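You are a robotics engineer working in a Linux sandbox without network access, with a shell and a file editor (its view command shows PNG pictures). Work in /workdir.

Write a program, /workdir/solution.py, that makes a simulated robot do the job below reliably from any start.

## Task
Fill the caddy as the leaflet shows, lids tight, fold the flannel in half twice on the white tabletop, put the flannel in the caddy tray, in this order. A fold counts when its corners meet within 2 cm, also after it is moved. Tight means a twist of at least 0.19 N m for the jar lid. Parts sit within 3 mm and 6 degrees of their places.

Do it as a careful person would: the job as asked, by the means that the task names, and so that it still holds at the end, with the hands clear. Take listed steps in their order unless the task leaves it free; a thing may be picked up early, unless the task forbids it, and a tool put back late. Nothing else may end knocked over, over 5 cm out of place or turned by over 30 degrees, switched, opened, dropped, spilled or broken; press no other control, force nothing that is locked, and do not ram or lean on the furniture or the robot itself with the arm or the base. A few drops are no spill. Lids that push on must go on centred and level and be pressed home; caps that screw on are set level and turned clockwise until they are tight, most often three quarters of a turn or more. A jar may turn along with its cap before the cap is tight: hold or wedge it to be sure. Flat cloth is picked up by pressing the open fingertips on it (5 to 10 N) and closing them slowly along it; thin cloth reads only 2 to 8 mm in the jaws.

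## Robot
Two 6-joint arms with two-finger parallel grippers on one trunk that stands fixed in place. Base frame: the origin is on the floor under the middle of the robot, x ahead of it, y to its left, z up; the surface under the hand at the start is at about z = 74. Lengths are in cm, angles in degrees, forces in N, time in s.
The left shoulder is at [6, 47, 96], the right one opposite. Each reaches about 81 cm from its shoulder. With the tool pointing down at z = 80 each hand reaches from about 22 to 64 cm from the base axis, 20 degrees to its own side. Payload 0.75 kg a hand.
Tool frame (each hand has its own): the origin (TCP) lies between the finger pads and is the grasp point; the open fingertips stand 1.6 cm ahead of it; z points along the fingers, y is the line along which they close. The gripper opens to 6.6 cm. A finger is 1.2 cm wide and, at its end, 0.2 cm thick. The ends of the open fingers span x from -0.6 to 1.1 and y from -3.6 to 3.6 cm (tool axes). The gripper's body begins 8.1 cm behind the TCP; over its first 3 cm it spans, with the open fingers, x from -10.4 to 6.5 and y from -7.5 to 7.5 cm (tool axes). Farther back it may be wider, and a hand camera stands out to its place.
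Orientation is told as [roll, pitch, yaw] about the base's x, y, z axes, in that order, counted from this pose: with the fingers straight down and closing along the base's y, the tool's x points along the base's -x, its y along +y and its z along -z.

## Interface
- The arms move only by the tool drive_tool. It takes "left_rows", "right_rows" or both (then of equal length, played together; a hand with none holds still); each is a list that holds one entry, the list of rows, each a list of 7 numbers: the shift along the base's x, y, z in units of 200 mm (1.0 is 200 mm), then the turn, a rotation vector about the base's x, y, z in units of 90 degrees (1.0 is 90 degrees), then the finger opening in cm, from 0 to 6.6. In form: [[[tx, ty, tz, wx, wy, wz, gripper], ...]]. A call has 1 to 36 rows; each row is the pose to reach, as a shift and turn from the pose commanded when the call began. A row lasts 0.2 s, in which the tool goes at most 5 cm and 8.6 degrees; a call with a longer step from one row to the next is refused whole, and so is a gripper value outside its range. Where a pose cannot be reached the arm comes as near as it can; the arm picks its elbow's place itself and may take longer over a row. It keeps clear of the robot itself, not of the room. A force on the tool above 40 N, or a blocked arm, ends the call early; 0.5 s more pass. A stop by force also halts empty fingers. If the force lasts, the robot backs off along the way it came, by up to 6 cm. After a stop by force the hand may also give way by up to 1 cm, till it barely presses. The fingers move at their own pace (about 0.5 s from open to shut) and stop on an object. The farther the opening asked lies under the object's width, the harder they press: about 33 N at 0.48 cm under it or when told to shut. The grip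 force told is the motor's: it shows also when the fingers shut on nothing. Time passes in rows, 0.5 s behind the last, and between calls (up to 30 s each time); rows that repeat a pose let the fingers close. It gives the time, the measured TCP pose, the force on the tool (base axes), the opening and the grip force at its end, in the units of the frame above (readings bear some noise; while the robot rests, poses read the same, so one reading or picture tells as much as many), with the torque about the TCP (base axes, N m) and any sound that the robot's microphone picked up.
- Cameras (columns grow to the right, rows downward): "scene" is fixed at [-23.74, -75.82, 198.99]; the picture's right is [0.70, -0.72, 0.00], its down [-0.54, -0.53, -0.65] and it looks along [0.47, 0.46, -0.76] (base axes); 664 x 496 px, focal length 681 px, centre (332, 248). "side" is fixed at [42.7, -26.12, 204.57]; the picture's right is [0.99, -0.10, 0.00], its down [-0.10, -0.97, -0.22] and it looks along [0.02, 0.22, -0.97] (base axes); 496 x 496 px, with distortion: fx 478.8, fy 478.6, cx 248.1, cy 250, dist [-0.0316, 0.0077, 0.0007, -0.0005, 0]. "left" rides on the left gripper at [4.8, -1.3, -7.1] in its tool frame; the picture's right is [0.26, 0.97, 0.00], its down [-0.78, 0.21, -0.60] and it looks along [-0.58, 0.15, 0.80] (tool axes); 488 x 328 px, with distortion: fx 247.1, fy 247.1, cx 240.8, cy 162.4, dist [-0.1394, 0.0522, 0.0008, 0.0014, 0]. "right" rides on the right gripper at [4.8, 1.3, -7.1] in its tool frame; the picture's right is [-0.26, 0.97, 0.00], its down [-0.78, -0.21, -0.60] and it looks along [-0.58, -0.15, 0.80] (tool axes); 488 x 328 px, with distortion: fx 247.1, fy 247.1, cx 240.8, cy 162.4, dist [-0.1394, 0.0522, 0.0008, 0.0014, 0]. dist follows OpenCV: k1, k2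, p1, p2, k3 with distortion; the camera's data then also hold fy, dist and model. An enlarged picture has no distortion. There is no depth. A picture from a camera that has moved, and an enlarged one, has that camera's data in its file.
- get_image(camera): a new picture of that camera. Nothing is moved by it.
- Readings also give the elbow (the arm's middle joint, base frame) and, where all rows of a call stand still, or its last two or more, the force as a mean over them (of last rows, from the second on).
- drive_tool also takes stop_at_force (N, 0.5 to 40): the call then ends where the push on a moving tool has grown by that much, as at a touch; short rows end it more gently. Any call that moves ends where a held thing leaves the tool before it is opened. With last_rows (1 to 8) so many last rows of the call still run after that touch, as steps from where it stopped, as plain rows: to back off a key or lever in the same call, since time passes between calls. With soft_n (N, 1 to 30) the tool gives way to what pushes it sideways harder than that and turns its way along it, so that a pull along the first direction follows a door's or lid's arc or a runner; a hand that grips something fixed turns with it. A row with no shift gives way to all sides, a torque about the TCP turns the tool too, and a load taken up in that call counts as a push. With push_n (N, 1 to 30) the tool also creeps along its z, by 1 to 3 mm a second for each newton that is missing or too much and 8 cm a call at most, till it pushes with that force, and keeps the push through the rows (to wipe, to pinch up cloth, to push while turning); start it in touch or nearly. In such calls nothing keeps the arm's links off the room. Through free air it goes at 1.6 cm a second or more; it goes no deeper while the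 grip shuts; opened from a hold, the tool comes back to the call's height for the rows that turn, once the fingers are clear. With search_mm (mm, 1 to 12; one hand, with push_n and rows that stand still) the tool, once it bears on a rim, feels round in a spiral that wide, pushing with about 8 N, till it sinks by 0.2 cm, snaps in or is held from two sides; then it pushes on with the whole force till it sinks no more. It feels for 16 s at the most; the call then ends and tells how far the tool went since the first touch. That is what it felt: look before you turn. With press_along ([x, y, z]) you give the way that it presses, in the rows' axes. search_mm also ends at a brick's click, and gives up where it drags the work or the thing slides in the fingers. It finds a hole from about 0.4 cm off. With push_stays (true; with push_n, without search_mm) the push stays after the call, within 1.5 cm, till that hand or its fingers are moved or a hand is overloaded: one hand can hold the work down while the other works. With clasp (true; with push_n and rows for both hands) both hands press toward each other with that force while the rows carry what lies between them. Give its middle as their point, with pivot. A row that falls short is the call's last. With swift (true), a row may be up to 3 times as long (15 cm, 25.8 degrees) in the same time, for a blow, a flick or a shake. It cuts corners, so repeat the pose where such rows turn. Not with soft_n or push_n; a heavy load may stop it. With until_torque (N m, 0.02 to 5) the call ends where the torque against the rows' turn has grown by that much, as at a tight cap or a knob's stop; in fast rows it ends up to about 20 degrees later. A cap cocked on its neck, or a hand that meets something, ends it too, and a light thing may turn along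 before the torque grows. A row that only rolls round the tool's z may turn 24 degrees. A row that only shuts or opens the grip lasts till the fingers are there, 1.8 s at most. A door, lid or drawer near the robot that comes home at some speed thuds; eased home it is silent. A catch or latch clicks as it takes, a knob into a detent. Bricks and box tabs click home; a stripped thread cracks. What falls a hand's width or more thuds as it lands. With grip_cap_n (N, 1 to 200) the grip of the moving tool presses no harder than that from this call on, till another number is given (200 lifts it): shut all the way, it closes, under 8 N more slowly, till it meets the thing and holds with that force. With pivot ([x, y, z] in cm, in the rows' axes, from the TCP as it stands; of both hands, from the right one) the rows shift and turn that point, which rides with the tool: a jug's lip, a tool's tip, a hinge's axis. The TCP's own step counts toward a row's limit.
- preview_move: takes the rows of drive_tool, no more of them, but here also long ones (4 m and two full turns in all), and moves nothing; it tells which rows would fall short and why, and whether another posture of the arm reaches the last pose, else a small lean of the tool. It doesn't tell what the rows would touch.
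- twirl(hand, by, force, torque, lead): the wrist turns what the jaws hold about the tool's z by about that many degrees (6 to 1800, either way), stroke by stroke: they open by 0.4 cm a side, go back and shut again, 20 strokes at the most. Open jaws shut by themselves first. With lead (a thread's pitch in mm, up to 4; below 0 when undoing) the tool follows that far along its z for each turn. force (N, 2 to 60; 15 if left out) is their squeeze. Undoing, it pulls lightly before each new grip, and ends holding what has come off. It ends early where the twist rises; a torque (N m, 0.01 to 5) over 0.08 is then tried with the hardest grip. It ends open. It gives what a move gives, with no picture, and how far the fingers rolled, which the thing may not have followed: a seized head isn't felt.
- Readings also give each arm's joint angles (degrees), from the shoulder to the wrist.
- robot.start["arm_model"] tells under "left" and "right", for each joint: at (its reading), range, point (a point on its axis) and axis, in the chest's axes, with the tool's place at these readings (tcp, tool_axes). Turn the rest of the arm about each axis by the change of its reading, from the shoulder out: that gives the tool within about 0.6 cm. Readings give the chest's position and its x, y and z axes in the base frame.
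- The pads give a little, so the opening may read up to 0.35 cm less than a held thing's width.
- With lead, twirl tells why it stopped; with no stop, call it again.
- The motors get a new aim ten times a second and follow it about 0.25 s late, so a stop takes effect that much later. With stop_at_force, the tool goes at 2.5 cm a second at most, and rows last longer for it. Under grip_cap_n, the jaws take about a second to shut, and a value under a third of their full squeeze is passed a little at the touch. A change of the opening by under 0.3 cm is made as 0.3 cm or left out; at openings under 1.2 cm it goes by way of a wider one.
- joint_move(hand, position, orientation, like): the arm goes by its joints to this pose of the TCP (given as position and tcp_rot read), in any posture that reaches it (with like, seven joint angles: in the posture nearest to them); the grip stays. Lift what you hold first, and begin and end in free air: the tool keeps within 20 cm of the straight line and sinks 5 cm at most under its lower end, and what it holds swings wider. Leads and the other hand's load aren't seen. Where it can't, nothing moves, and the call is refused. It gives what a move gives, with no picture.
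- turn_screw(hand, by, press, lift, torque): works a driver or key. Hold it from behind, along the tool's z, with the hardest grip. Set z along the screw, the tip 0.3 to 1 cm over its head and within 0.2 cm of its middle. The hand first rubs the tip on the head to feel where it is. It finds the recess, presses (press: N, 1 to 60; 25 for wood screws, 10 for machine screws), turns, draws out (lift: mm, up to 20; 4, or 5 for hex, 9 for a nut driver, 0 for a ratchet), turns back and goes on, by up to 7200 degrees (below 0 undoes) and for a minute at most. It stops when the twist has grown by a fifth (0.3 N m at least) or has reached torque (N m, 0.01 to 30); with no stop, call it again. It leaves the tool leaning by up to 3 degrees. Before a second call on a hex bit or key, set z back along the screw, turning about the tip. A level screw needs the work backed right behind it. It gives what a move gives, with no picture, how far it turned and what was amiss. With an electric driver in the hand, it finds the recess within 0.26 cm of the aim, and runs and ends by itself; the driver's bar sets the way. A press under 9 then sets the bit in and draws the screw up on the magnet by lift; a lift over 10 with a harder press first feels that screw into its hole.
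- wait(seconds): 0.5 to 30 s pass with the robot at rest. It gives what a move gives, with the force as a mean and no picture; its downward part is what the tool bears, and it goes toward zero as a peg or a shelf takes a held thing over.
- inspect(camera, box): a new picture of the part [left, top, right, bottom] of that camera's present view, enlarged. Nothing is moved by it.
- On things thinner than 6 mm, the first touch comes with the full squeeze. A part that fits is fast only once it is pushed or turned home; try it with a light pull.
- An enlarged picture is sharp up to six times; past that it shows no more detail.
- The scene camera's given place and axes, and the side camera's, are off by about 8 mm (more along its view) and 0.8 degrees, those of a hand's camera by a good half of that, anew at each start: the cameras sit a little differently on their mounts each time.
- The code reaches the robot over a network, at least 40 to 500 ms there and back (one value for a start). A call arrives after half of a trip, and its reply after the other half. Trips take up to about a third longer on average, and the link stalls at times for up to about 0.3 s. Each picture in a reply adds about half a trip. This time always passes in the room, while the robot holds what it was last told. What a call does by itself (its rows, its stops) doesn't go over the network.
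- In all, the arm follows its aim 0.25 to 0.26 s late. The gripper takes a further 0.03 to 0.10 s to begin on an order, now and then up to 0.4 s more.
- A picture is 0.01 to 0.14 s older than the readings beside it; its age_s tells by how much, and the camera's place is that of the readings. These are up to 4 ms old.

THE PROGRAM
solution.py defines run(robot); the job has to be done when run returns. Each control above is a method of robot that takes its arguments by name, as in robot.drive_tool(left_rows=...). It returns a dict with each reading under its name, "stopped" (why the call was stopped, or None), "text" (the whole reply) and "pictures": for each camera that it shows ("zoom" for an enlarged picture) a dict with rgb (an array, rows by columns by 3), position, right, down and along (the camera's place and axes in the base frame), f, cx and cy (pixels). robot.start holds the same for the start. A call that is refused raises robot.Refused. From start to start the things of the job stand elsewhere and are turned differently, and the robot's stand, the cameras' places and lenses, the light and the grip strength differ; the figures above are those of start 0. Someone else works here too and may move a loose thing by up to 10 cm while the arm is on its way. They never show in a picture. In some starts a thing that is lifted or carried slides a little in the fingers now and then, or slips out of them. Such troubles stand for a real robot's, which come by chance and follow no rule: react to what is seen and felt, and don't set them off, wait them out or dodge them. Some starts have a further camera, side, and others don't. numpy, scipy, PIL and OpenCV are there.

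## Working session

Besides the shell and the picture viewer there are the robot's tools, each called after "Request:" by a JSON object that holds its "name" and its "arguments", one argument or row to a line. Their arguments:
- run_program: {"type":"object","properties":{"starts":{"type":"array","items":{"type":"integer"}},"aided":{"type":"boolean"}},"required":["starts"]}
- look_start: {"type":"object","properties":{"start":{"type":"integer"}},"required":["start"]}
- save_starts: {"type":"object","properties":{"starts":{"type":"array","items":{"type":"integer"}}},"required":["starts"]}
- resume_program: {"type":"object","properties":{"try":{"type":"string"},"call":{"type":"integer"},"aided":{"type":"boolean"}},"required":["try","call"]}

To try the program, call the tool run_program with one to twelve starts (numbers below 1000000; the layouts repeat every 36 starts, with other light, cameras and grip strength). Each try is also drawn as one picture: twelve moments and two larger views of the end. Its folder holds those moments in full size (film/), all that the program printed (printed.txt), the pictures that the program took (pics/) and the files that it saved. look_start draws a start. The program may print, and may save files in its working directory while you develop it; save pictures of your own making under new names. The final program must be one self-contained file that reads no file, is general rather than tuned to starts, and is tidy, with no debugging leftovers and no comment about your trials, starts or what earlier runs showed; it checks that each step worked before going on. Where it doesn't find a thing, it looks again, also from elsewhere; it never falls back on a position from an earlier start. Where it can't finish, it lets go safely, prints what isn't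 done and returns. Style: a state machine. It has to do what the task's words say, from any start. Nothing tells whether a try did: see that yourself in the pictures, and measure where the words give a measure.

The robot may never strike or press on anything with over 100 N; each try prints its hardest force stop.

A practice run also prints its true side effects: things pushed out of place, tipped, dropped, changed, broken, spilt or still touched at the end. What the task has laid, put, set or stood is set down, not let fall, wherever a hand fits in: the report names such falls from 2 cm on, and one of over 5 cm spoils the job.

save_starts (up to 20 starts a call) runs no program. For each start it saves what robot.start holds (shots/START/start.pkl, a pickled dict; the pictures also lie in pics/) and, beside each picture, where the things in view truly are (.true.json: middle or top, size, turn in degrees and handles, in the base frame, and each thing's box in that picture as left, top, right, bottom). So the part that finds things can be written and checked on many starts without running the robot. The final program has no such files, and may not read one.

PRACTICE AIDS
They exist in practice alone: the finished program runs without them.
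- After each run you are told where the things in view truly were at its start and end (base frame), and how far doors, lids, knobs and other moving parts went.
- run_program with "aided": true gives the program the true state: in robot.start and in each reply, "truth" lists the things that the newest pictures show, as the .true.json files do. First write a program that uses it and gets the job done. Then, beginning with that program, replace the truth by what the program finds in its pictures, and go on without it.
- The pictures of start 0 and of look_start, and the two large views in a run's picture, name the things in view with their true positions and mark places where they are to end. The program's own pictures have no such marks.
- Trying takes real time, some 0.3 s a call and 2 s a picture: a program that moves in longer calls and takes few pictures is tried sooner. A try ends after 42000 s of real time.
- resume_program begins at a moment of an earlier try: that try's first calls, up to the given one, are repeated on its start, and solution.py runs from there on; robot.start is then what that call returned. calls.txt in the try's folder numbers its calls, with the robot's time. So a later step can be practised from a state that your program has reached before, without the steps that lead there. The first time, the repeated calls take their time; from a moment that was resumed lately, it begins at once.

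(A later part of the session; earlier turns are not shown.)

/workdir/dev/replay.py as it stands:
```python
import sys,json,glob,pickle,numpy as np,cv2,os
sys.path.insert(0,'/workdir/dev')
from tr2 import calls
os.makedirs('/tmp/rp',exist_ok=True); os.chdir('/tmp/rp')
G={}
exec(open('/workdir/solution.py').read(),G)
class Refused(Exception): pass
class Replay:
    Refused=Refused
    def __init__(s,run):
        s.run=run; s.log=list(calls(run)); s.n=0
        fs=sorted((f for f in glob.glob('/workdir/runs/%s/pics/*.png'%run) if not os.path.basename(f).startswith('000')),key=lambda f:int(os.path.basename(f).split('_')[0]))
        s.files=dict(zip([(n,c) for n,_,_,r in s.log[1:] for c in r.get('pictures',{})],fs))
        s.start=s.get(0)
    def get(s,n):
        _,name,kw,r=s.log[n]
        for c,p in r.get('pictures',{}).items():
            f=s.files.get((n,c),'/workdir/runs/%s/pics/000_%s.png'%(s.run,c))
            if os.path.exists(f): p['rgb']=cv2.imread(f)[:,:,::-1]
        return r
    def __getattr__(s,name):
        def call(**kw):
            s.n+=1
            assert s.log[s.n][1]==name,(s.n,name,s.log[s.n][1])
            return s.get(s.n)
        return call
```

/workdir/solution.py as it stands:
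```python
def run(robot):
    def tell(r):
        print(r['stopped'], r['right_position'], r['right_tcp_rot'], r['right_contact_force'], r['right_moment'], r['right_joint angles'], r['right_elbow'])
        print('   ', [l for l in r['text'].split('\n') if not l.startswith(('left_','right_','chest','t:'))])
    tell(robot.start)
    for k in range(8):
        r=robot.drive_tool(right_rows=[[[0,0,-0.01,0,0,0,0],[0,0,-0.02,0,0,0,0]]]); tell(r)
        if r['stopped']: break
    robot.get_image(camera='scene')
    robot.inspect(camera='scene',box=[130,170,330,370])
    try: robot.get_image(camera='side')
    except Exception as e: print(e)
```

```bash
cd /workdir && cp keep/final_194.py solution.py; cat dev/tq42.py; python3 dev/tq42.py 188 2>&1 | tail -30; grep -n "def spin" -A12 dev/*.py | head -30; cat dev/exp99.py; cat dev/harness.py
```

```text
import glob,re,sys,numpy as np
for d in sorted(sum((glob.glob('runs/%s_*'%r) for r in sys.argv[1:]),[])):
    R=[]; out=''
    for l in open(d+'/debug.txt'):
        if l.startswith('bear') and ' 24.0 tau' in l:
            v=[float(x) for x in re.findall(r'-?\d+\.?\d*',l)]
            if len(v)==11: R.append(v)
            else: out+=' STOP'
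        if l.startswith('WEDGE'):
            A=np.array(R); rel=np.degrees(np.unwrap(np.radians(A[:,9]))); w=l.split()
            out+=' | %s: %.2f->%.2f turn %.0f+%.0f F %.0f side %.0f off %.2f'%(w[1],float(w[2]),float(w[3]),rel[-9]-rel[0],rel[-1]-rel[-9],np.linalg.norm(A[-8:,3:6],axis=1).max(),np.linalg.norm(A[-4:,3:5].mean(0)),np.linalg.norm(A[-1,6:8]))
    print(d[-5:],len(R),out)
10081 40  | 9.0: 0.27->0.25 turn 510+1 F 28 side 7 off 0.36
10082 56  | 9.0: 0.14->0.24 turn 505+13 F 32 side 6 off 0.27 | 10.0: 0.14->0.24 turn 518+0 F 31 side 9 off 0.29 | 11.0: 0.14->0.36 turn 518+0 F 38 side 15 off 0.47
10083 48  | 9.0: 0.19->0.18 turn 505+5 F 28 side 7 off 0.33 | 10.0: 0.19->0.31 turn 510+0 F 30 side 6 off 0.39
10084 56  | 9.0: 0.10->0.14 turn 509+-1 F 29 side 6 off 0.25 | 10.0: 0.10->0.17 turn 508+1 F 31 side 7 off 0.25 | 11.0: 0.10->0.17 turn 509+0 F 31 side 9 off 0.31
10085 56  | 9.0: 0.16->0.15 turn 508+3 F 29 side 6 off 0.38 | 10.0: 0.16->0.15 turn 511+0 F 28 side 8 off 0.45 | 11.0: 0.16->0.26 turn 511+9 F 33 side 13 off 0.28
10086 56  | 9.0: 0.22->0.17 turn 508+0 F 29 side 6 off 0.27 | 10.0: 0.22->0.19 turn 508+0 F 29 side 6 off 0.42 | 11.0: 0.22->0.21 turn 508+0 F 29 side 9 off 0.30
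10087 73  STOP | 9.0: 0.14->0.29 turn 529+1 F 35 side 10 off 0.04
10088 40  | 9.0: 0.17->0.35 turn 507+10 F 35 side 8 off 0.11
10089 71  STOP | 9.0: 0.13->0.29 turn 511+3 F 33 side 12 off 0.34
10090 56  | 9.0: 0.20->0.21 turn 507+0 F 29 side 6 off 0.42 | 10.0: 0.20->0.21 turn 507+0 F 28 side 8 off 0.39 | 11.0: 0.20->0.33 turn 507+10 F 36 side 10 off 0.14
10091 95  | 9.0: 0.16->0.21 turn 511+0 F 29 side 6 off 0.27 STOP | 9.0: 0.21->0.23 turn 522+0 F 29 side 7 off 0.34 | 10.0: 0.21->0.23 turn 522+1 F 31 side 7 off 0.29 | 11.0: 0.21->0.26 turn 523+-1 F 32 side 9 off 0.32
10092 56  | 9.0: 0.18->0.16 turn 505+3 F 30 side 6 off 0.38 | 10.0: 0.18->0.16 turn 508+1 F 26 side 6 off 0.46 | 11.0: 0.18->0.26 turn 509+8 F 35 side 11 off 0.17
dev/cl19.py:8:def spine_of(robot,eyes,v):
dev/cl19.py-9-    O=carry(eyes.M,robot.truth['flannel']['corners']); O=O[np.argsort(O@v)]; d=unit(at_height(O[2]-O[3],0)); n=np.cross(d,UP); n*=np.sign(n@v); return at_height(O[2:].mean(0),74),n
dev/cl19.py-10-def slide_packet(rig,arm,p0,h0,p1,h1,lean=12,F=5,stay=False):
dev/cl19.py-11-    def R(p,h): return min((hand_rotation(h+s,rad(lean),arm.bearing(p)) for s in (0,math.pi)),key=lambda R:abs(arm.joints_for(tip_at(R,p))[5]))
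dev/cl19.py-12-    def level(R): y=R[:,1]; return turn(swing(y,unit(at_height(y,0))))@R
dev/cl19.py-13-    R0=level(R(p0,h0)); R1=rot_z(h1-h0)@R0; rig.move(arm,tip_pose(R0,p0+10*UP)); hold,a=land(rig,{arm:(R0,p0)},6.6,F,74.3); z=a[arm][2]
dev/cl19.py-14-    press_on(rig,{arm:[arm.joints_for(tip_pose(rot_z((h1-h0)*u)@R0,at_height(p0+(p1-p0)*u,z))) for u in np.linspace(0,1,16)]},F)
dev/cl19.py-15-    if not stay: rise(rig,{arm:arm.q+arm.lag},8)
dev/cl19.py-16-def scoop(robot,rig,eyes,e,v,lean=58,w=5.0,F=2,steps=(-.3,1.0,3.0,5.5)):
dev/cl19.py-17-    A=rig.right; R=face_rot(A,-v,lean,1,0); P=lambda d,z=0: face_pose(R,e-d*v+z*UP,w+.3); log=[]
dev/cl19.py-18-    rig.move(A,frame(hand_rotation(heading(-v)+.9),e+6*v-4*Y+22*UP)); rig.move(A,P(-1.5,8),P(-1.5,1.2),grip=w); rig.follow({A:A.line(P(-1.5,.6),1,least=3)})
dev/cl19.py-19-    press_on(rig,{A:A.line(P(-1.5,-.1),.3,least=3)},4); z=lowest(A)-74; log.append('z%.2f'%z); C=truec(robot,eyes); save('k0',eyes.look('right',e,4))
dev/cl19.py-20-    d0=-1.5
--
dev/show.py:17:def spin(robot):
dev/show.py-18-    T=robot.truth
dev/show.py-19-    return ((T['soaking jar']['yaw']-T['jar lid']['yaw'])%360,T['jar lid']['yaw']) if 'jar lid' in T and 'soaking jar' in T else ''
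dev/show.py-20-def report_trouble(job,state,trouble):
dev/show.py-21-    dbg(''); dbg('TROUBLE',job.robot.n,state.__name__,trouble,[(a.place,a.width) for a in job.rig.arms])
dev/show.py-22-    if job.eyes.caddy is not None:
dev/show.py-23-        for c in ('left','right','scene'): show('trouble',job.eyes.look(c),None,job.eyes.caddy)
dev/show.py-24-    if job.to_do and job.to_do[0] in NAME: tell(job.robot,job.eyes,NAME[job.to_do[0]])
dev/show.py-25-def jpg(name,view): cv2.imwrite(name+'.jpg',(np.clip(view.image,0,1.1)**.8/1.08*255).astype(np.uint8)[:,:,::-1])
dev/show.py-26-def spy_outline(me,o,seen,points):
dev/show.py-27-    robot=me.rig.robot; T=getattr(robot,'truth',{}).get('flannel'); s=''
dev/show.py-28-    if T:
dev/show.py-29-        C=np.array(T['own_corners']); D=length(C[:,None]-C); s='true '+('gaps %s'%np.sort(D[np.triu_indices(4,1)])[:2].round(1) if o.folds==1 else 'spread %.2f x %s y %s'%(D.max(),*((C-C.mean(0))@o.pose[:3,:2])[np.argsort(-C[:,2])].round(1).T) if o.folds==2 else '')
def main(raw):
    robot,job=resumed_job(raw,'188_start10084'); rig=job.rig; L,R=rig.arms; F=job.fitter; v=counter()
    f=open('/workdir/runs/188_start10084/log.pkl','rb')
    while True:
        k,name,a,e=_pk.load(f)
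        if k==222: break
    q=R.q; R.read(e); F.on_top=frame(hand_rotation(0.),R.tip-1.0*UP+1.6*UP); R.q=q
    for w in [(6,9),(9,12),(8,8)][v%3]:
        t=F.turn_lid(8,w); dbg('W',w,np.array(t))
# ---- development harness (never part of the final program) ----
import pickle as _pk, time as _tm, os as _os
class Logged:
    def __init__(self, robot):
        self._r = robot; self.start = robot.start; self.Refused = robot.Refused
        self.n = 0; self.truth = {}
        self._f = open('log.pkl', 'wb')
        self._put('start', {}, robot.start)
    def _put(self, name, kw, r):
        d = {k: v for k, v in r.items() if k != 'pictures'}
        d['pictures'] = {c: {k: v for k, v in p.items() if k != 'rgb'} for c, p in r.get('pictures', {}).items()}
        for t in r.get('truth') or []: self.truth[t['name']] = t
        _pk.dump((self.n, name, kw, d), self._f); self._f.flush()
    def __getattr__(self, name):
        fn = getattr(self._r, name)
        def call(**kw):
            self.n += 1
            try: r = fn(**kw)
            except self.Refused as e:
                self._put(name, kw, {'refused': str(e)}); raise
            self._put(name, kw, r)
            return r
        return call
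_dbg = open('debug.txt', 'w')
def dbg(*a):
    with np.printoptions(precision=2, suppress=True, linewidth=200):
        print(*[round(float(x), 2) if isinstance(x, (float, np.floating)) else x for x in a], file=_dbg, flush=True)

def run(robot):
    import traceback
    try: main(robot)
    except Exception: dbg('CRASH',traceback.format_exc()[-700:])
```

```bash
cd /workdir && cat src/30_view.py; sed -n 1,30p src/35_caddy.py
```

```text
# ---------------------------------------------------------------- pictures

# Ranges of log(red/green), log(blue/green), brightness and the two logs' sum, with the tabletop as white.
ANY = (-9.0, 9.0)
MATERIALS = {
    "walnut": ((0.14, 0.65), (-0.60, -0.04), (0.08, 0.58)),
    "light": ((-0.15, 0.17), (-0.35, 0.15), (0.26, 9.0)),
    "felt": ((-0.15, 0.13), (-0.35, 0.15), ANY),
    "table": ((-0.14, 0.14), (-0.18, 0.16), (0.36, 9.0)),
    "white": ((-0.12, 0.12), (-0.12, 0.14), (0.50, 9.0)),
    "grey": ((-0.14, 0.14), (-0.16, 0.16), (0.18, 0.95)),
    "shade": ((-0.14, 0.14), (-0.16, 0.16), (0.20, 9.0)),
    "black": ((-0.30, 0.25), (-0.30, 0.35), (-9.0, 0.27)),
    "slate": ((-0.25, 0.13), (-0.12, 0.28), (-9.0, 0.40)),
    "teal": ((-9.0, -0.13), (-0.22, 0.30), ANY),
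    "deep teal": ((-9.0, -0.40), (-0.22, 0.30), ANY),
    "blue": ((-9.0, 0.06), (0.12, 9.0), ANY),
    "deep blue": ((-9.0, -0.18), (0.38, 9.0), ANY),
    "red": ((0.55, 9.0), (-0.30, 0.25), ANY),
    "yellow": ((-0.05, 0.42), (-9.0, -0.27), (0.33, 9.0)),
    "deep yellow": ((-0.05, 0.55), (-9.0, -0.80), (0.25, 9.0)),
    "beech": ((0.09, 0.40), (-0.78, -0.16), (0.10, 9.0), (-9.0, 0.0)),
    "lit beech": ((0.10, 0.40), (-0.78, -0.24), (0.42, 9.0)),
    "purple": ((0.14, 0.80), (0.22, 1.10), ANY),
}


def given_pose(picture):
    u, _, v = np.linalg.svd(np.stack([picture["right"], picture["down"], picture["along"]], 1))
    return frame(u @ v, picture["position"])


def sample(image, uv):
    """Bilinear lookup at pixel coordinates of any shape; zero outside the picture."""
    flat = np.asarray(uv, np.float32).reshape(-1, 2)
    grid = np.resize(flat, (len(flat) // 1024 + 1, 1024, 2)) if len(flat) else np.zeros((1, 1, 2), np.float32)
    values = cv2.remap(image, grid[..., 0], grid[..., 1], cv2.INTER_LINEAR)
    return values.reshape(-1, *image.shape[2:])[:len(flat)].reshape(uv.shape[:-1] + image.shape[2:])


def white_of(rgb):
    """The colour of the tabletop: the common colour among the bright, unclipped pixels."""
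    pixels = cv2.GaussianBlur(rgb.astype(np.float32), (0, 0), 1.5)[::3, ::3].reshape(-1, 3)
    pixels = pixels[(pixels.max(1) < 245) & (pixels.min(1) > 10)]
    pixels = pixels[pixels.min(1) >= np.percentile(pixels.min(1), 88)]
    blueness = pixels[:, 2] / pixels[:, 0]
    return np.median((pixels / pixels[:, 1:2])[blueness >= np.percentile(blueness, 40)], axis=0)


def white_level(image):
    """How bright the tabletop is in a picture, or would be in one that the flannel fills."""
    red, green, blue = image[::3, ::3].reshape(-1, 3).T
    purple = (blue > 1.25 * green) & (red > 1.15 * green)
    by_flannel = np.percentile(green[purple], 80) / 0.48 if purple.mean() > 0.4 else 0.0
    return float(max(np.percentile(green, 92), by_flannel, 100.0))


class View:
    """A white-balanced picture with its camera's lens and pose."""

    def __init__(self, picture, pose, white):
        self.pose = pose
        self.focal = np.array([picture["f"], picture.get("fy", picture["f"])])
        self.centre = np.array([picture["cx"], picture["cy"]]) - 0.5
        self.dist = np.array(picture.get("dist", np.zeros(5)), float)
        image = cv2.GaussianBlur(picture["rgb"].astype(np.float32), (0, 0), 0.7) / white.astype(np.float32)
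        self.image = image / white_level(image)
        self.size = np.array(image.shape[1::-1])
        logs = np.log(cv2.GaussianBlur(self.image, (0, 0), 0.7) + 0.03)
        redness, blueness = logs[..., 0] - logs[..., 1], logs[..., 2] - logs[..., 1]
        self.features = (redness, blueness, self.image[..., 1], redness + blueness)
        self.clear = np.ones(image.shape[:2], np.float32)
        self.maps = {}

    @property
    def eye(self):
        return self.pose[:3, 3]

    def material(self, name):
        """For each pixel, how well (0 to 1) its colour fits the material."""
        if name not in self.maps:
            fit = np.ones_like(self.clear)
            for feature, (low, high) in zip(self.features, MATERIALS[name]):
                fit *= np.clip(np.minimum(feature - low, high - feature) / 0.08 + 0.5, 0, 1)
            if name == "shade":
                fit *= np.clip(self.dimness() / 0.1 - 1.0, 0, 1)
            self.maps[name] = fit
        return self.maps[name]

    def dimness(self):
        """By what share each pixel is darker than the tabletop around it."""
        span = int(np.clip(7.0 * self.focal[0] / max(self.eye[2] - TABLE_Z, 5.0), 15, 250))
        green = self.image[..., 1]
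        return 1 - green / (cv2.morphologyEx(green, cv2.MORPH_CLOSE, np.ones((span, span), np.uint8)) + 1e-3)

    def image_of(self, local):
        """Pixel coordinates of points given in the camera's own frame."""
        flat = local[..., :2] / np.maximum(local[..., 2:], 0.3)
        if self.dist.any():
            k1, k2, p1, p2, _ = self.dist
            x, y = flat[..., 0], flat[..., 1]
            r2 = np.minimum(x * x + y * y, 2.5)
            radial = 1 + r2 * (k1 + r2 * k2)
            flat = np.stack([x * radial + 2 * p1 * x * y + p2 * (r2 + 2 * x * x),
                             y * radial + p1 * (r2 + 2 * y * y) + 2 * p2 * x * y], -1)
        return flat * self.focal + self.centre

    def project(self, points):
        return self.image_of(carry(inverse(self.pose), points))

    def rays(self, uv):
        """Unit directions, in the base frame, through pixels."""
        flat = ((np.asarray(uv, float) - self.centre) / self.focal).reshape(-1, 1, 2)
        if self.dist.any() and len(flat):
            flat = cv2.undistortPoints(flat, np.eye(3), self.dist)
        flat = flat.reshape(*np.shape(uv)[:-1], 2)
        return unit(np.concatenate([flat, np.ones_like(flat[..., :1])], -1) @ self.pose[:3, :3].T)

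    def on_level(self, uv, z):
        rays = self.rays(uv)
        return self.eye + rays * ((z - self.eye[2]) / np.minimum(rays[..., 2:], -1e-3))

    def hide(self, points, margin=2):
        """Rule out the pixels covered by the convex hull of the points."""
        local = carry(inverse(self.pose), points)
        local = local[local[:, 2] > 0.5]
        if len(local) > 2:
            corners = local[cv2.convexHull((local[:, :2] / local[:, 2:]).astype(np.float32), returnPoints=False)[:, 0]]
            border = np.linspace(corners, np.roll(corners, -1, axis=0), 8, axis=1).reshape(-1, 3)
            outline = np.round(np.clip(self.image_of(border), -3000, 3000)).astype(np.int32)
            cv2.fillPoly(self.clear, [outline], 0)
            cv2.polylines(self.clear, [outline], True, 0, 2 * margin)


# Points on a model's edges, the way each edge runs and faces, and the materials on its two sides.
Edges = namedtuple("Edges", "points along outward inner outer")
Matches = namedtuple("Matches", "view points targets normals expected")


def edge_pixels(view, pose, edges):
    """Where the edges lie in the picture, and their normals there."""
    uv, ahead, aside = (view.project(carry(pose, edges.points + step))
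                        for step in (0, 0.02 * edges.along, 0.02 * edges.outward))
    normals = unit(ahead - uv)[:, ::-1] * [1, -1]
    return uv, normals * np.sign(((aside - uv) * normals).sum(1, keepdims=True))


def side_fit(view, names, others, uv):
    """How well the pixels fit each edge's material; for a background, how badly the other side's."""
    fit = np.ones(uv.shape[:-1], np.float32)
    for name, other in set(zip(names, others)):
        rows = (names == name) & (others == other)
        if name:
            fit[rows] = sample(view.material(name), uv[rows])
        elif other not in ("white", "grey"):
            fit[rows] = 1 - sample(view.material(other), uv[rows])
    return fit * sample(view.clear, uv)


def match_edges(view, pose, edges, reach):
    """Search across each edge, up to reach pixels, for the change between its two materials."""
    uv, normals = edge_pixels(view, pose, edges)
    offsets = np.arange(-reach - 3, reach + 3.1, 0.5)
    line = uv[:, None] + offsets[:, None] * normals[:, None]
    colours = sample(view.image, line)
    change = length(colours[:, 8:-4] - colours[:, 4:-8])
    fit = (side_fit(view, edges.inner, edges.outer, line[:, :-12])
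           * side_fit(view, edges.outer, edges.inner, line[:, 12:]))
    brighter = 1 * (edges.inner == "white") - 1 * (edges.outer == "white")
    fit *= (colours[:, 4:-8, 1] - colours[:, 8:-4, 1]) * brighter[:, None] >= 0
    offsets = offsets[6:-6]
    peaks = np.zeros(change.shape, bool)
    peaks[:, 1:-1] = (change[:, 1:-1] >= change[:, :-2]) & (change[:, 1:-1] > change[:, 2:])
    strength = change * fit * peaks
    score = (np.minimum(strength, 0.15) + 0.1 * strength) * np.exp(-0.5 * (offsets / reach) ** 2)
    rows, best = np.arange(len(uv)), np.clip(score.argmax(1), 1, len(offsets) - 2)
    a, b, c = (change[rows, best + k] for k in (-1, 0, 1))
    found = offsets[best] + 0.5 * np.clip(0.5 * (a - c) / np.minimum(a - 2 * b + c, -1e-6), -1, 1)
    visible = sample(view.clear, line[:, len(line[0]) // 2 + np.array([-6, 6])]).min(1) > 0.9
    good = (strength[rows, best] > 0.035) & visible
    return Matches(view, edges.points[good], (uv + found[:, None] * normals)[good], normals[good],
                   int(visible.sum()))


def misses(matches, pose):
    """Distances, in pixels, from the model's edges to those found."""
    return ((matches.view.project(carry(pose, matches.points)) - matches.targets) * matches.normals).sum(1)


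def best_shift(view, pose, edges, reach):
    """The shift in pixels, up to reach, at which the edges fit the picture best."""
    uv, normals = edge_pixels(view, pose, edges)
    steps = np.linspace(-reach, reach, 31)
    shifts = np.stack(np.meshgrid(steps, steps), -1).reshape(-1, 2)
    gap = max(3.0, reach / 10)
    inner = side_fit(view, edges.inner, edges.outer, (uv - gap * normals)[:, None] + shifts)
    outer = side_fit(view, edges.outer, edges.inner, (uv + gap * normals)[:, None] + shifts)
    step = length(np.subtract(*(sample(view.image, (uv + side * gap * normals)[:, None] + shifts) for side in (-1, 1))))
    return shifts[(inner * outer * np.minimum(step, 0.25)).sum(0).argmax()]


Fit = namedtuple("Fit", "pose values spread information support count")


def fit_model(views, edges_of, pose_of, spread, reaches=(8, 5, 3, 2), values=None):
    """Fit a model's edges to pictures.

    pose_of(values) is the model's pose; each value is zero give or take its
    spread. support is the share of the edges in sight that were found in place.
    """
    spread = np.asarray(spread, float)
    values = np.zeros(len(spread)) if values is None else np.array(values, float)
    for reach in reaches:
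        pose = pose_of(values)
        found = [match_edges(view, pose, edges_of(view, pose), reach) for view in views]
        width = max(0.6, reach / 4)
        for _ in range(4):
            miss, *moved = (np.concatenate([misses(m, pose_of(values + step)) for m in found])
                            for step in np.vstack([0 * spread, 1e-3 * np.eye(len(spread))]))
            slopes = (np.array(moved) - miss).T / 1e-3
            weights = 1 / (1 + (miss / width) ** 2) / (1.0 + width) ** 2
            information = slopes.T @ (slopes * weights[:, None])
            total = information + np.diag(spread ** -2.0)
            values = values - np.linalg.solve(total, slopes.T @ (weights * miss) + values / spread ** 2)
    count = int((np.abs(miss) < 1.2).sum())
    return Fit(pose_of(values), values, np.sqrt(np.diag(np.linalg.inv(total))), information,
               count / max(1, sum(m.expected for m in found)), count)
# ---------------------------------------------------------------- the caddy

# In the caddy's own frame: origin under its middle, y from the holes toward the tray.
CADDY_HALF = np.array([10.2, 14.8])
CADDY_TOP = 2.96
HOLLOW_TOP = 2.9
CADDY_FLOOR = 0.95
HOLE_FLOOR = 0.8
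TRAY_MIDDLE = np.array([0.0, 4.6])
TRAY_HALF = 9.36
HOLES = {"jar": (-6.4, -10.0, 2.62), "bottle": (0.8, -12.0, 1.63),
         "loupe": (7.4, -12.0, 1.52), "brush": (4.0, -7.0, 0.84)}


def circle(count):
    angles = np.linspace(0, 2 * math.pi, count, endpoint=False)
    return np.stack([np.cos(angles), np.sin(angles)], 1)


def rectangle(half, count):
    """Points along a rectangle's sides, with their outward normals."""
    normals = np.repeat(circle(4).round(), count, axis=0)
    slide = np.tile(np.linspace(-0.93, 0.93, count), 4)[:, None]
    return (normals + slide * normals[:, ::-1]) * half, normals


def with_height(flat, z):
    return np.concatenate([flat, np.broadcast_to(np.asarray(z, float)[..., None], flat.shape[:-1] + (1,))], -1)
```

```bash
cd /workdir && for d in runs/1[3-9][0-9]_*; do if [ -s $d/printed.txt ]; then n=$(grep -vc '^done' $d/printed.txt); if [ $n -gt 0 ]; then echo "${d#runs/}: $(cut -c1-70 $d/printed.txt | head -3 | tr '\n' '|') ... $(tail -1 $d/printed.txt | cut -c1-25)"; fi; fi; done | grep -v "lid is as tight" | tail -70; for d in runs/1[3-9][0-9]_*; do grep -l done $d/printed.txt 2>/dev/null; done | wc -l
```

```text
141_start3622: hand_over: the sieve is not where it was|done| ... done
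141_start3625: stow: the fingertip does not slide on the table|stow: the fingertip does not slide on the table|done| ... done
145_start3600: hand_over: the jar is not where it was|fold_twice: the fingertip does not slide on the table|fold_twice: the fingertip does not slide on the table| ... not done: fold it again, 
145_start3601: fold_twice: the fingertip does not slide on the table|stow: the caddy is not in sight|view_flannel: the flannel's outline is not in sight| ... not done: put it in the t
145_start3603: seat: stopped in row 21 (right hand): the held thing left the tool; th|seat: stopped in row 6 (right hand): the force on the tool passed its |seat: stopped in row 6 (right hand): the force on the tool passed its | ... not done: seat the lid, s
145_start3614: seat: the loupe does not go into its seat|fold_twice: there is no room to turn the flannel's end over|fold_twice: the fingers do not hold the flannel as meant| ... not done: fold it again, 
145_start3615: fold_twice: the fingertip does not slide on the table|done| ... done
145_start3618: hand_over: the jar is not where it was|done| ... done
145_start3625: hand_over: the lid is not where it was|stow: the fingertip does not slide on the table|done| ... done
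145_start3627: fold_twice: the fingertip does not slide on the table|done| ... done
146_start3601: hand_over: no way to hand the cap over|done| ... done
146_start3608: hand_over: the lid is not where it was|done| ... done
146_start3609: hand_over: the sieve is not where it was|done| ... done
146_start3610: seat: the loupe is not where it was|done| ... done
146_start3615: hand_over: the cap is not where it was|done| ... done
146_start3624: fold_once: a hand is out of reach|view_flannel: the flannel's outline is not in sight|view_flannel: the flannel's outline is not in sight| ... not done: fold the flanne
146_start3631: hand_over: the brush is not where it was|hand_over: the brush is not in the jaws|survey: not found: brush| ... not done: seat the brush,
147_start7213: seat: the jar is not where it was|done| ... done
147_start7228: hand_over: the jar is not where it was|fold_twice: the fingers do not hold the flannel as meant|fold_twice: the fingers do not hold the flannel as meant| ... not done: fold it again, 
147_start7233: fold_twice: the fingers do not hold the flannel as meant|fold_twice: the fingers do not hold the flannel as meant|fold_twice: the fingers do not hold the flannel as meant| ... not done: fold it again, 
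155_start10008: fold_twice: the fingers do not hold the flannel as meant|fold_twice: the fingers do not hold the flannel as meant|fold_twice: the fingers do not hold the flannel as meant| ... not done: fold it again, 
155_start10011: fold_twice: the fingers do not hold the flannel as meant|done| ... done
155_start10013: fold_twice: the fingers do not hold the flannel as meant|fold_twice: the fingers do not hold the flannel as meant|fold_twice: the fingers do not hold the flannel as meant| ... not done: fold it again, 
155_start10015: seat: the brush does not go into its seat|survey: not found: brush|survey: not found: brush| ... not done: seat the brush,
155_start10017: hand_over: the jar is not where it was|survey: not found: jar|survey: not found: jar| ... not done: seat the jar, s
155_start10019: seat: the loupe is not where it was|done| ... done
156_start10011: hand_over: the jar is not where it was|done| ... done
156_start10013: hand_over: the cap is not where it was|fold_twice: the fingers do not hold the flannel as meant|fold_twice: the fingers do not hold the flannel as meant| ... not done: fold it again, 
156_start10017: fold_twice: the fingers do not hold the flannel as meant|fold_twice: the fingers do not hold the flannel as meant|fold_twice: the fingers do not hold the flannel as meant| ... not done: fold it again, 
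161_start10023: seat: the lid has swung in the fingers|seat: the cap is not in the jaws|done| ... done
161_start10025: seat: the jar is not where it was|done| ... done
161_start10026: seat: the lid is not where it was|done| ... done
161_start10027: hand_over: the sieve is not where it was|done| ... done
161_start10028: seat: the loupe has swung in the fingers|secure: the loupe does not sit right|secure: the loupe does not sit right| ... not done: seat the loupe,
161_start10032: fold_twice: the flannel is not where it was|view_flannel: the flannel's corners do not meet|view_flannel: the flannel's corners do not meet| ... not done: fold it again, 
162_start10033: secure: the brush does not sit right|secure: the brush does not sit right|secure: the brush does not sit right| ... not done: seat the brush,
162_start10035: hand_over: stopped in row 3 (left hand): the held thing left the tool;|seat: the bottle has swung in the fingers|done| ... done
162_start10036: fold_twice: the fingers do not hold the flannel as meant|fold_twice: the fingers do not hold the flannel as meant|done| ... done
162_start10038: hand_over: the jar is not where it was|done| ... done
162_start10039: seat: stopped in row 5 (right hand): the held thing left the tool; the|survey: not found: bottle|survey: not found: bottle| ... not done: seat the bottle
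162_start10040: seat: the caddy is not in sight|seat: the caddy is not where it was|seat: the caddy is not where it was| ... not done: seat the jar, s
162_start10041: seat: the loupe has swung in the fingers|done| ... done
168_start10041: fold_twice: the fingers do not hold the flannel as meant|not done: fold it again, put it in the tray| ... not done: fold it again, 
170_start10041: fold_twice: the flannel is not where it was|not done: fold it again, put it in the tray| ... not done: fold it again, 
172_start10045: secure: the jar does not sit right|secure: the jar does not sit right|secure: the jar does not sit right| ... not done: seat the jar, s
172_start10046: seat: the caddy is not in sight|seat: the caddy is not in sight|seat: the jar has swung in the fingers| ... not done: seat the jar, s
172_start10051: fold_twice: the fingertip does not slide on the table|fold_twice: the fingertip does not slide on the table|fold_twice: the fingertip does not slide on the table| ... not done: fold it again, 
172_start10053: seat: stopped in row 12 (right hand): the held thing left the tool; th|seat: the sieve is not in the jaws|seat: the sieve is not where it was| ... not done: seat the sieve,
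172_start10054: seat: the jar is not where it was|done| ... done
172_start10055: fold_twice: the fingertip does not slide on the table|done| ... done
173_start10058: seat: the lid has swung in the fingers|seat: the lid has swung in the fingers|seat: the lid has swung in the fingers| ... not done: seat the lid, s
173_start10060: view_flannel: the flannel's corners do not meet|view_flannel: the flannel's corners do not meet|view_flannel: the flannel's corners do not meet| ... not done: put it in the t
173_start10061: hand_over: stopped in row 8 (left hand): the held thing left the tool;|hand_over: stopped in row 24 (left hand): the held thing left the tool|hand_over: the sieve is not in the jaws| ... not done: seat the sieve,
173_start10063: seat: the jar has swung in the fingers|secure: the lid does not get tight|secure: the lid does not get tight| ... not done: seat the lid, s
173_start10066: seat: the lid has swung in the fingers|done| ... done
175_start10071: seat: the jar has swung in the fingers|done| ... done
175_start10075: seat: the jar has shifted in the fingers|done| ... done
175_start10076: hand_over: stopped in row 5 (left hand): the held thing left the tool;|survey: not found: jar|survey: not found: jar| ... not done: seat the jar, s
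175_start10080: fold_twice: the fingers do not hold the flannel as meant|done| ... done
188_start10081: hand_over: no way to hand the cap over|done| ... done
188_start10082: hand_over: the sieve is not where it was|fold_once: there is no room to drag the flannel|view_flannel: the flannel's corners do not meet| ... not done: fold the flanne
188_start10085: hand_over: the jar is not where it was|done| ... done
188_start10087: secure: stopped in row 3 (right hand): the force on the tool passed it|done| ... done
188_start10089: seat: the jar has swung in the fingers|secure: stopped in row 3 (right hand): the force on the tool passed it|done| ... done
188_start10091: secure: stopped in row 4 (right hand): the force on the tool passed it|done| ... done
194_start10096: hand_over: the loupe is not where it was|done| ... done
194_start10099: hand_over: the cap is not where it was|done| ... done
194_start10101: seat: the sieve has swung in the fingers|recover: stopped in row 3 (right hand): the force on the tool passed i|recover: stopped in row 9 (right hand): the force on the tool passed i| ... not done: seat the sieve,
194_start10103: hand_over: the sieve is not where it was|done| ... done
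195_start10101: None [26.36, 8.12, 83.13] [4.3, 3.4, 71.5] [-5.5, -14.0, 7.1] [-0.19, |    ["right joints allow a turn about the tool's z of: [170.0, -170.0]|None [26.41, 8.22, 82.66] [4.3, 3.1, 71.4] [-3.2, -7.4, 7.3] [-0.19, 0| ...     ["right joints allow 
159
```

```bash
cd /workdir && for r in 172_start10053 173_start10061 162_start10039 175_start10076 145_start3603 162_start10035; do echo == $r; grep -n -A3 "TROUBLE" runs/$r/debug.txt | cut -c1-260 | head -9; done; cat dev/tq19.py dev/tq46.py; sed -n 1,16p dev/calib0.py; sed -n 1,16p dev/show.py; cat src/40_eyes.py | sed -n 1,75p
```

```text
== 172_start10053
77:TROUBLE 127 seat stopped in row 12 (right hand): the held thing left the tool; the commanded pose is now the measured one [(array([ 30.1 ,  41.7 , 102.53]), 2.94), (array([32.77, -9.75, 92.24]), 0.0)]
78-TRUE ring sieve [14.34 13.88  1.4 ] [35.7, -11.9, 75.4] 109 [72.4, 78.5]
79-survey right 27 -5 {'sieve': 4.2, 'lid': 9.4, 'cap': 7.6}
80-survey right 42 -5 {'sieve': 4.2, 'lid': 9.4, 'cap': 7.6, 'bottle': 7.3}
--
88:TROUBLE 153 seat the sieve is not in the jaws [(array([ 48.19,  33.17, 101.41]), 2.94), (array([ 35.36, -11.66,  79.55]), 0.0)]
89-TRUE ring sieve [14.34 13.88  1.4 ] [35.7, -11.9, 75.4] 109 [72.4, 78.5]
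90-survey right 27 -5 {'sieve': 5.2, 'lid': 8.2, 'cap': 7.6}
91-survey right 42 -5 {'sieve': 5.2, 'lid': 8.2, 'cap': 7.6, 'bottle': 5.8}
== 173_start10061
67:TROUBLE 113 hand_over stopped in row 8 (left hand): the held thing left the tool; the commanded pose is now the measured one [(array([53.16, 20.3 , 91.36]), 0.0), (array([ 28.2 , -50.12, 102.24]), 6.44)]
68-TRUE ring sieve [-52.27  23.87   2.3 ] [57.5, 25.3, 76.3] 0 [74.0, 78.7]
69-survey right 27 -5 {}
70-survey right 42 -5 {'loupe': 2.4}
--
79:TROUBLE 144 hand_over stopped in row 24 (left hand): the held thing left the tool; the commanded pose is now the measured one [(array([26.4 ,  0.06, 90.92]), 0.0), (array([ 27.79, -50.27, 101.98]), 6.44)]
80-TRUE ring sieve [-40.08  -2.45   1.5 ] [34.6, 7.5, 75.5] 107 [72.3, 78.7]
81-survey right 27 -5 {}
82-survey right 42 -5 {'sieve': 2.4}
== 162_start10039
134:TROUBLE 244 seat stopped in row 5 (right hand): the held thing left the tool; the commanded pose is now the measured one [(array([ 30.2 ,  42.12, 102.33]), 4.81), (array([26.71,  1.35, 90.78]), 0.0)]
135-TRUE silver wash bottle [ 35.24  15.06 -72.4 ] [34.7, 12.0, 1.6] 90 [-0.2, 3.5]
136-survey right 27 -5 {'cap': 7.7}
137-survey right 42 -5 {'cap': 7.7, 'loupe': 6.1}
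--
150:TROUBLE 274 survey not found: bottle [(array([ 54.72,  42.47, 100.63]), 4.81), (array([ 48.34, -14.93, 101.29]), 0.0)]
151-TRUE silver wash bottle [ 46.54   4.68 -72.4 ] [47.2, 20.9, 1.6] 90 [-0.1, 3.3]
152-survey right 27 -5 {'cap': 7.7}
153-survey right 42 -5 {'cap': 7.7, 'loupe': 6.2}
== 175_start10076
49:TROUBLE 65 hand_over stopped in row 5 (left hand): the held thing left the tool; the commanded pose is now the measured one [(array([35.41, 26.24, 89.81]), 0.0), (array([ 27.69, -50.08, 101.97]), 6.6)]
50-TRUE soaking jar [-9.96 49.48  2.2 ] [20.9, 18.6, 76.2] 151 [72.2, 80.2]
51-survey right 27 -5 {'sieve': 8.1, 'cap': 6.3, 'brush': 1.9}
52-survey right 42 -5 {'sieve': 8.1, 'cap': 6.3, 'brush': 1.9}
--
65:TROUBLE 96 survey not found: jar [(array([ 55.18,  42.21, 101.32]), 0.0), (array([ 44.74, -17.32, 100.62]), 6.6)]
66-TRUE soaking jar [ 47.04  -1.59 -71.5 ] [85.9, -21.8, 2.5] 91 [-1.1, 6.1]
67-survey right 27 -5 {'sieve': 7.3, 'cap': 6.0}
68-survey right 42 -5 {'sieve': 7.3, 'cap': 6.0}
== 145_start3603
70:TROUBLE 177 seat stopped in row 21 (right hand): the held thing left the tool; the commanded pose is now the measured one [(array([ 30.2 ,  42.21, 102.43]), 6.61), (array([ 31.51, -35.26,  89.03]), 0.0)]
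71-TRUE jar lid [-13.34  -2.62   0.7 ] [28.5, -26.5, 74.7] 180 [74.0, 75.5]
72-survey right 27 -5 {'lid': 7.5, 'bottle': 7.6, 'loupe': 5.8}
73-survey right 42 -5 {'lid': 7.5, 'bottle': 7.6, 'loupe': 5.8}
--
92:TROUBLE 228 seat stopped in row 6 (right hand): the force on the tool passed its limit at 40 N (the readings are from after the stop); the commanded pose is now the measured one [(array([ 48.46,  32.68, 100.76]), 6.61), (array([ 31.85, -35.66,  82.36]), 5.4
93-TRUE jar lid [-6.17 -9.79  7.1 ] [32.3, -35.9, 81.1] 180 [80.4, 81.9]
94-hold lid 5.47 [-0.    0.   -0.02 -0.01  0.16] [0.02 0.02 0.04 0.61 1.39] 0.93 57
95-set_down 0.0 [ 1.   1.4 12.3]
== 162_start10035
131:TROUBLE 256 hand_over stopped in row 3 (left hand): the held thing left the tool; the commanded pose is now the measured one [(array([52.53, 37.45, 83.37]), 1.46), (array([ 28.28, -50.13, 102.47]), 6.58)]
132-TRUE silver wash bottle [-16.9 -68.8   4.5] [52.2, 37.5, 78.5] 2 [74.0, 83.1]
133-hold bottle 1.46 [-0.1  -0.02  0.    0.15 -0.96] [0.13 0.05 0.29 0.6  1.55] 0.3 10
134-SLID bottle 2.42 0.96 1.84 3.15
--
159:TROUBLE 326 seat the bottle has swung in the fingers [(array([ 30.06,  41.94, 102.53]), 4.85), (array([ 35.06, -19.22,  88.79]), 2.99)]
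160-TRUE silver wash bottle [  0.7 -12.1  13.2] [34.6, -19.2, 87.2] 8 [82.5, 91.9]
161-hold bottle 2.99 [-0.19 -0.02 -0.07 -0.02  2.31] [0.05 0.02 0.07 0.27 0.47] 0.58 48
162-set_down -0.03 [ 2.4  7.9 10.2]
import sys; sys.path.insert(0,'/workdir/dev')
from replay import *
globals().update(G); G['dbg']=lambda *a: print(*[np.round(x,2) if not isinstance(x,(str,list)) else (np.array(x).tolist() if isinstance(x,list) else x) for x in a])
def job_for(run):
    r=Replay(run); J=Job(r); cached_calibration(r,J.rig,J.eyes,J.scout); return r,J
def at(r,J,n):
    k=n
    while 'right_position' not in r.log[k][3]: k-=1
    for a in J.rig.arms: a.read(r.log[k][3])
    r.n=n-1
if __name__=='__main__':
    r,J=job_for('156_start10015'); F=J.fitter; R=J.rig.right
    at(r,J,420); F.held=inverse(R.pose)@frame(None,carry(R.pose,PAD)-4.1*UP); F.held[1,3]=0
    for n in (420,423,425): at(r,J,n); F.check_hold(R,BRUSH,J.eyes.look('right'))
    h=F.held
    for n in (425,436,448):
        at(r,J,n)
        try: F.check_swing(R,BRUSH)
        except Trouble as e: print(e)
    ims=[]
    for n,ang in ((425,0),(436,-3),(436,-6)):
        at(r,J,n); v=J.eyes.look('right'); b=R.pose@h; pv=frame(R.pose[:3,:3],carry(b,5.4*UP)); P=pv@frame(rot_y(math.radians(ang)))@inverse(pv)@b
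        for im in (np.clip(v.image*255,0,255).astype(np.uint8)[:,:,::-1],cv2.cvtColor((255*v.material('beech')*(.5+.5*v.clear)).astype(np.uint8),cv2.COLOR_GRAY2BGR)):
            im=cv2.resize(im[80:200,210:266],None,fx=4,fy=4,interpolation=cv2.INTER_CUBIC)
            for u in v.project(carry(P,BRUSH.edges(v,P).points)): cv2.circle(im,tuple(((u-[210,80]+.5)*4).astype(int)),1,(0,0,255),-1)
            ims.append(im)
    cv2.imwrite('/workdir/view/m.png',np.hstack(ims))
    r,J=job_for('156_start10017'); L=J.rig.left
    for f in sorted(glob.glob('/workdir/runs/155_start10017/pics/*_left.json')):
        if not 80<int(os.path.basename(f)[:3])<106: continue
        p=json.load(open(f)); p['rgb']=cv2.imread(f[:-4]+'png')[:,:,::-1]
        L.q=L.kin.backward(given_pose(p)@inverse(L.given_mount)); v=View(p,L.pose@L.mount,J.eyes.white['left'])
        for fg in finger_points(6.6): v.hide(carry(L.pose,fg))
        t=np.array([38.1,59.6,74.]); fit=fit_standing(v,JAR,t,2.1)
        d=J.bench.detect(v,JAR); print(f[-14:],d and d.pose[:2,3].round(1)); 0 and print('angle',round(angle_between(v.eye-t,UP)),'blobs',[np.round(b[:2]).tolist() for b in colour_blobs(v,JAR)][:8],'true fit',round(fit.support,2),fit.count,fit.pose[:2,3].round(1))
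        if 0 and '093' in f: cv2.imwrite('/workdir/view/m.png',np.hstack([p['rgb'][:,:,::-1],cv2.cvtColor((255*v.material('shade')*v.clear).astype(np.uint8),cv2.COLOR_GRAY2BGR)]))
import pickle,sys,numpy as np
f=open('runs/%s/log.pkl'%sys.argv[1],'rb'); n=int(sys.argv[2]); T={}
try:
    while True:
        k,name,args,e=pickle.load(f)
        if k>n: break
        t=e.get('truth')
        if t:
            for x in (t.values() if isinstance(t,dict) else t):
                for y in (x if isinstance(x,list) else [x]): T[y['name']]=(k,{a:b for a,b in y.items() if a not in('name','box','size','corners')})
except EOFError: pass
for k,v in T.items():
    if len(sys.argv)<4 or sys.argv[3] in k: print(k,str(v)[:230])
def cached_calibration(robot,rig,eyes,scout):
    key='/workdir/cache/c2_'+'_'.join(str(v) for v in robot.start['left_position']+robot.start['right_position'])
    if _os.path.exists(key):
        eyes.errors,eyes.caddy=_pk.load(open(key,'rb'))
        for arm,errors in zip(rig.arms,eyes.errors.reshape(2,12)): arm.zero,arm.mount=np.radians(errors[:6]),arm.given_mount@nudge(errors[6:])
    else:
        for k in range(3):
            try: scout.calibrate(); break
            except Trouble as e: dbg('TROUBLE',e)
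        _pk.dump((eyes.errors,eyes.caddy),open(key,'wb'))
def counter():
    f='/workdir/cache/count'; import fcntl
    with open(f,'a+') as h:
        fcntl.flock(h,fcntl.LOCK_EX); h.seek(0); n=len(h.read()); h.write('x')
    return n
def resumed_job(raw,run):
_shown=[0]
def show(name,view,part,pose):
    im=(np.clip(view.image,0,1.1)**.8/1.08*255).astype(np.uint8)[:,:,::-1].copy()
    e=part.edges(view,pose) if part else caddy_edges(view,pose); uv=view.project(carry(pose,e.points)); c=sample(view.clear,uv)
    for p,k in zip(uv,c):
        if k>.5: cv2.circle(im,tuple(int(round(x)) for x in p),1,(0,0,255) if part is not SIEVE else (0,255,0),-1)
    _shown[0]+=1; n='%03d_%s_%s'%(_shown[0],name,part.name if part else ''); cv2.imwrite(n+'.jpg',im)
    d=dict(vars(view)); d['maps']={}; d['image']=d['image'].astype(np.float16); d.pop('features'); d['clear']=d['clear'].astype(np.uint8); _pk.dump((d,pose),open(n+'.pk','wb'))
NAME={JAR:'soaking jar',SIEVE:'ring sieve',LID:'jar lid',BOTTLE:'silver wash bottle',CAP:'bottle cap',LOUPE:'eye loupe',BRUSH:'ring brush'}
def tell(robot,eyes,*names):
    T=robot.truth
    if 'caddy' not in T: return
    c=T['caddy']; M=inverse(table_pose(*c['centre'][:2],c['yaw']))
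    for n in names:
        t=T.get(n)
        if t: dbg('TRUE',n,carry(M,t['centre']),t['centre'],t.get('tilt'),t.get('foot_top_z'))
# ---------------------------------------------------------------- cameras and calibration

# Sections of a finger from its tip backward: z, lowest and highest x, thickness along y (tool axes).
FINGER = np.array([(1.6, -0.6, 0.62, 0.25), (-3.2, -1.0, 1.65, 2.4), (-4.3, -1.5, 2.2, 3.4), (-6.4, -1.5, 2.2, 4.2)])


def finger_points(width):
    """Corners of the fingers' convex pieces, in the tool frame."""
    return [np.array([(x, side * (width / 2 + y), z) for z, low, high, thick in FINGER[k:k + 2]
                      for x in (low, high) for y in (0, thick)])
            for side in (-1, 1) for k in range(len(FINGER) - 1)]


Sighting = namedtuple("Sighting", "arm q view relative weight")


class Eyes:
    """Takes pictures, and keeps arms, cameras and caddy in one common frame."""

    ARM_SPREAD = np.array([1.2, 0.5, 0.5, 2.5, 2.5, 2.5, 0.35, 0.35, 0.4, 0.35, 0.35, 0.35])

    def __init__(self, rig):
        self.rig = rig
        pictures = rig.robot.start["pictures"]
        self.arms = {arm.side: arm for arm in rig.arms}
        self.lenses = {name: View(picture, given_pose(picture), np.ones(3)) for name, picture in pictures.items()}
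        self.white = {name: white_of(picture["rgb"]) for name, picture in pictures.items()}
        self.fixed = {name: given_pose(pictures[name]) for name in pictures if name not in self.arms}
        self.errors = np.zeros(24)
        self.sightings = []
        self.caddy = None

    def camera_pose(self, camera):
        arm = self.arms.get(camera)
        return arm.pose @ arm.mount if arm else self.fixed[camera]

    def look(self, camera, at=None, radius=0.0):
        """A new picture; given a point and a radius, enlarged to show that ball."""
        box = None if at is None else self.box(camera, at, radius)
        if box:
            picture = self.rig.robot.inspect(camera=camera, box=box)["pictures"]["zoom"]
        else:
            picture = self.rig.robot.get_image(camera=camera)["pictures"][camera]
        arm = self.arms.get(camera)
        if arm:
            arm.q = arm.kin.backward(given_pose(picture) @ inverse(arm.given_mount))
        view = View(picture, self.camera_pose(camera), self.white[camera])
        if arm:
            for finger in finger_points(arm.width):
                view.hide(carry(arm.pose, finger))
        return view

    def box(self, camera, at, radius):
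        lens = self.lenses[camera]
        local = carry(inverse(self.camera_pose(camera)), at)
        half = max(lens.focal[0] * radius / max(local[2], 1.0), lens.size[1] / 12)
        if half > 0.45 * lens.size[1]:
            return None
        middle = np.clip(lens.image_of(local), half, lens.size - half)
        return [int(v) for v in (*(middle - half), *(middle + half))]

    def note(self, arm, q, view, doubt):
        """Keep what a picture of the caddy, taken at these joint angles, tells about the arm."""
        view.pose = arm.pose_at(q) @ arm.mount
        fit = sight_caddy(view, self.caddy, doubt)
        dbg('calib', arm.side, arm.pose_at(q)[:3, 3], doubt, fit.support, fit.count)  #dbg
        if fit.support > 0.6 and fit.count > 60:
            noise = np.linalg.inv(fit.information + 1e-2 * np.eye(6)) + np.diag([0.02] * 3 + [0.04] * 3) ** 2
            self.sightings.append(Sighting(arm, q, view, inverse(view.pose) @ fit.pose,
                                           np.linalg.cholesky(np.linalg.inv(noise)).T))
            self.adjust()

    def count(self, arm):
        return sum(seen.arm is arm for seen in self.sightings)
```

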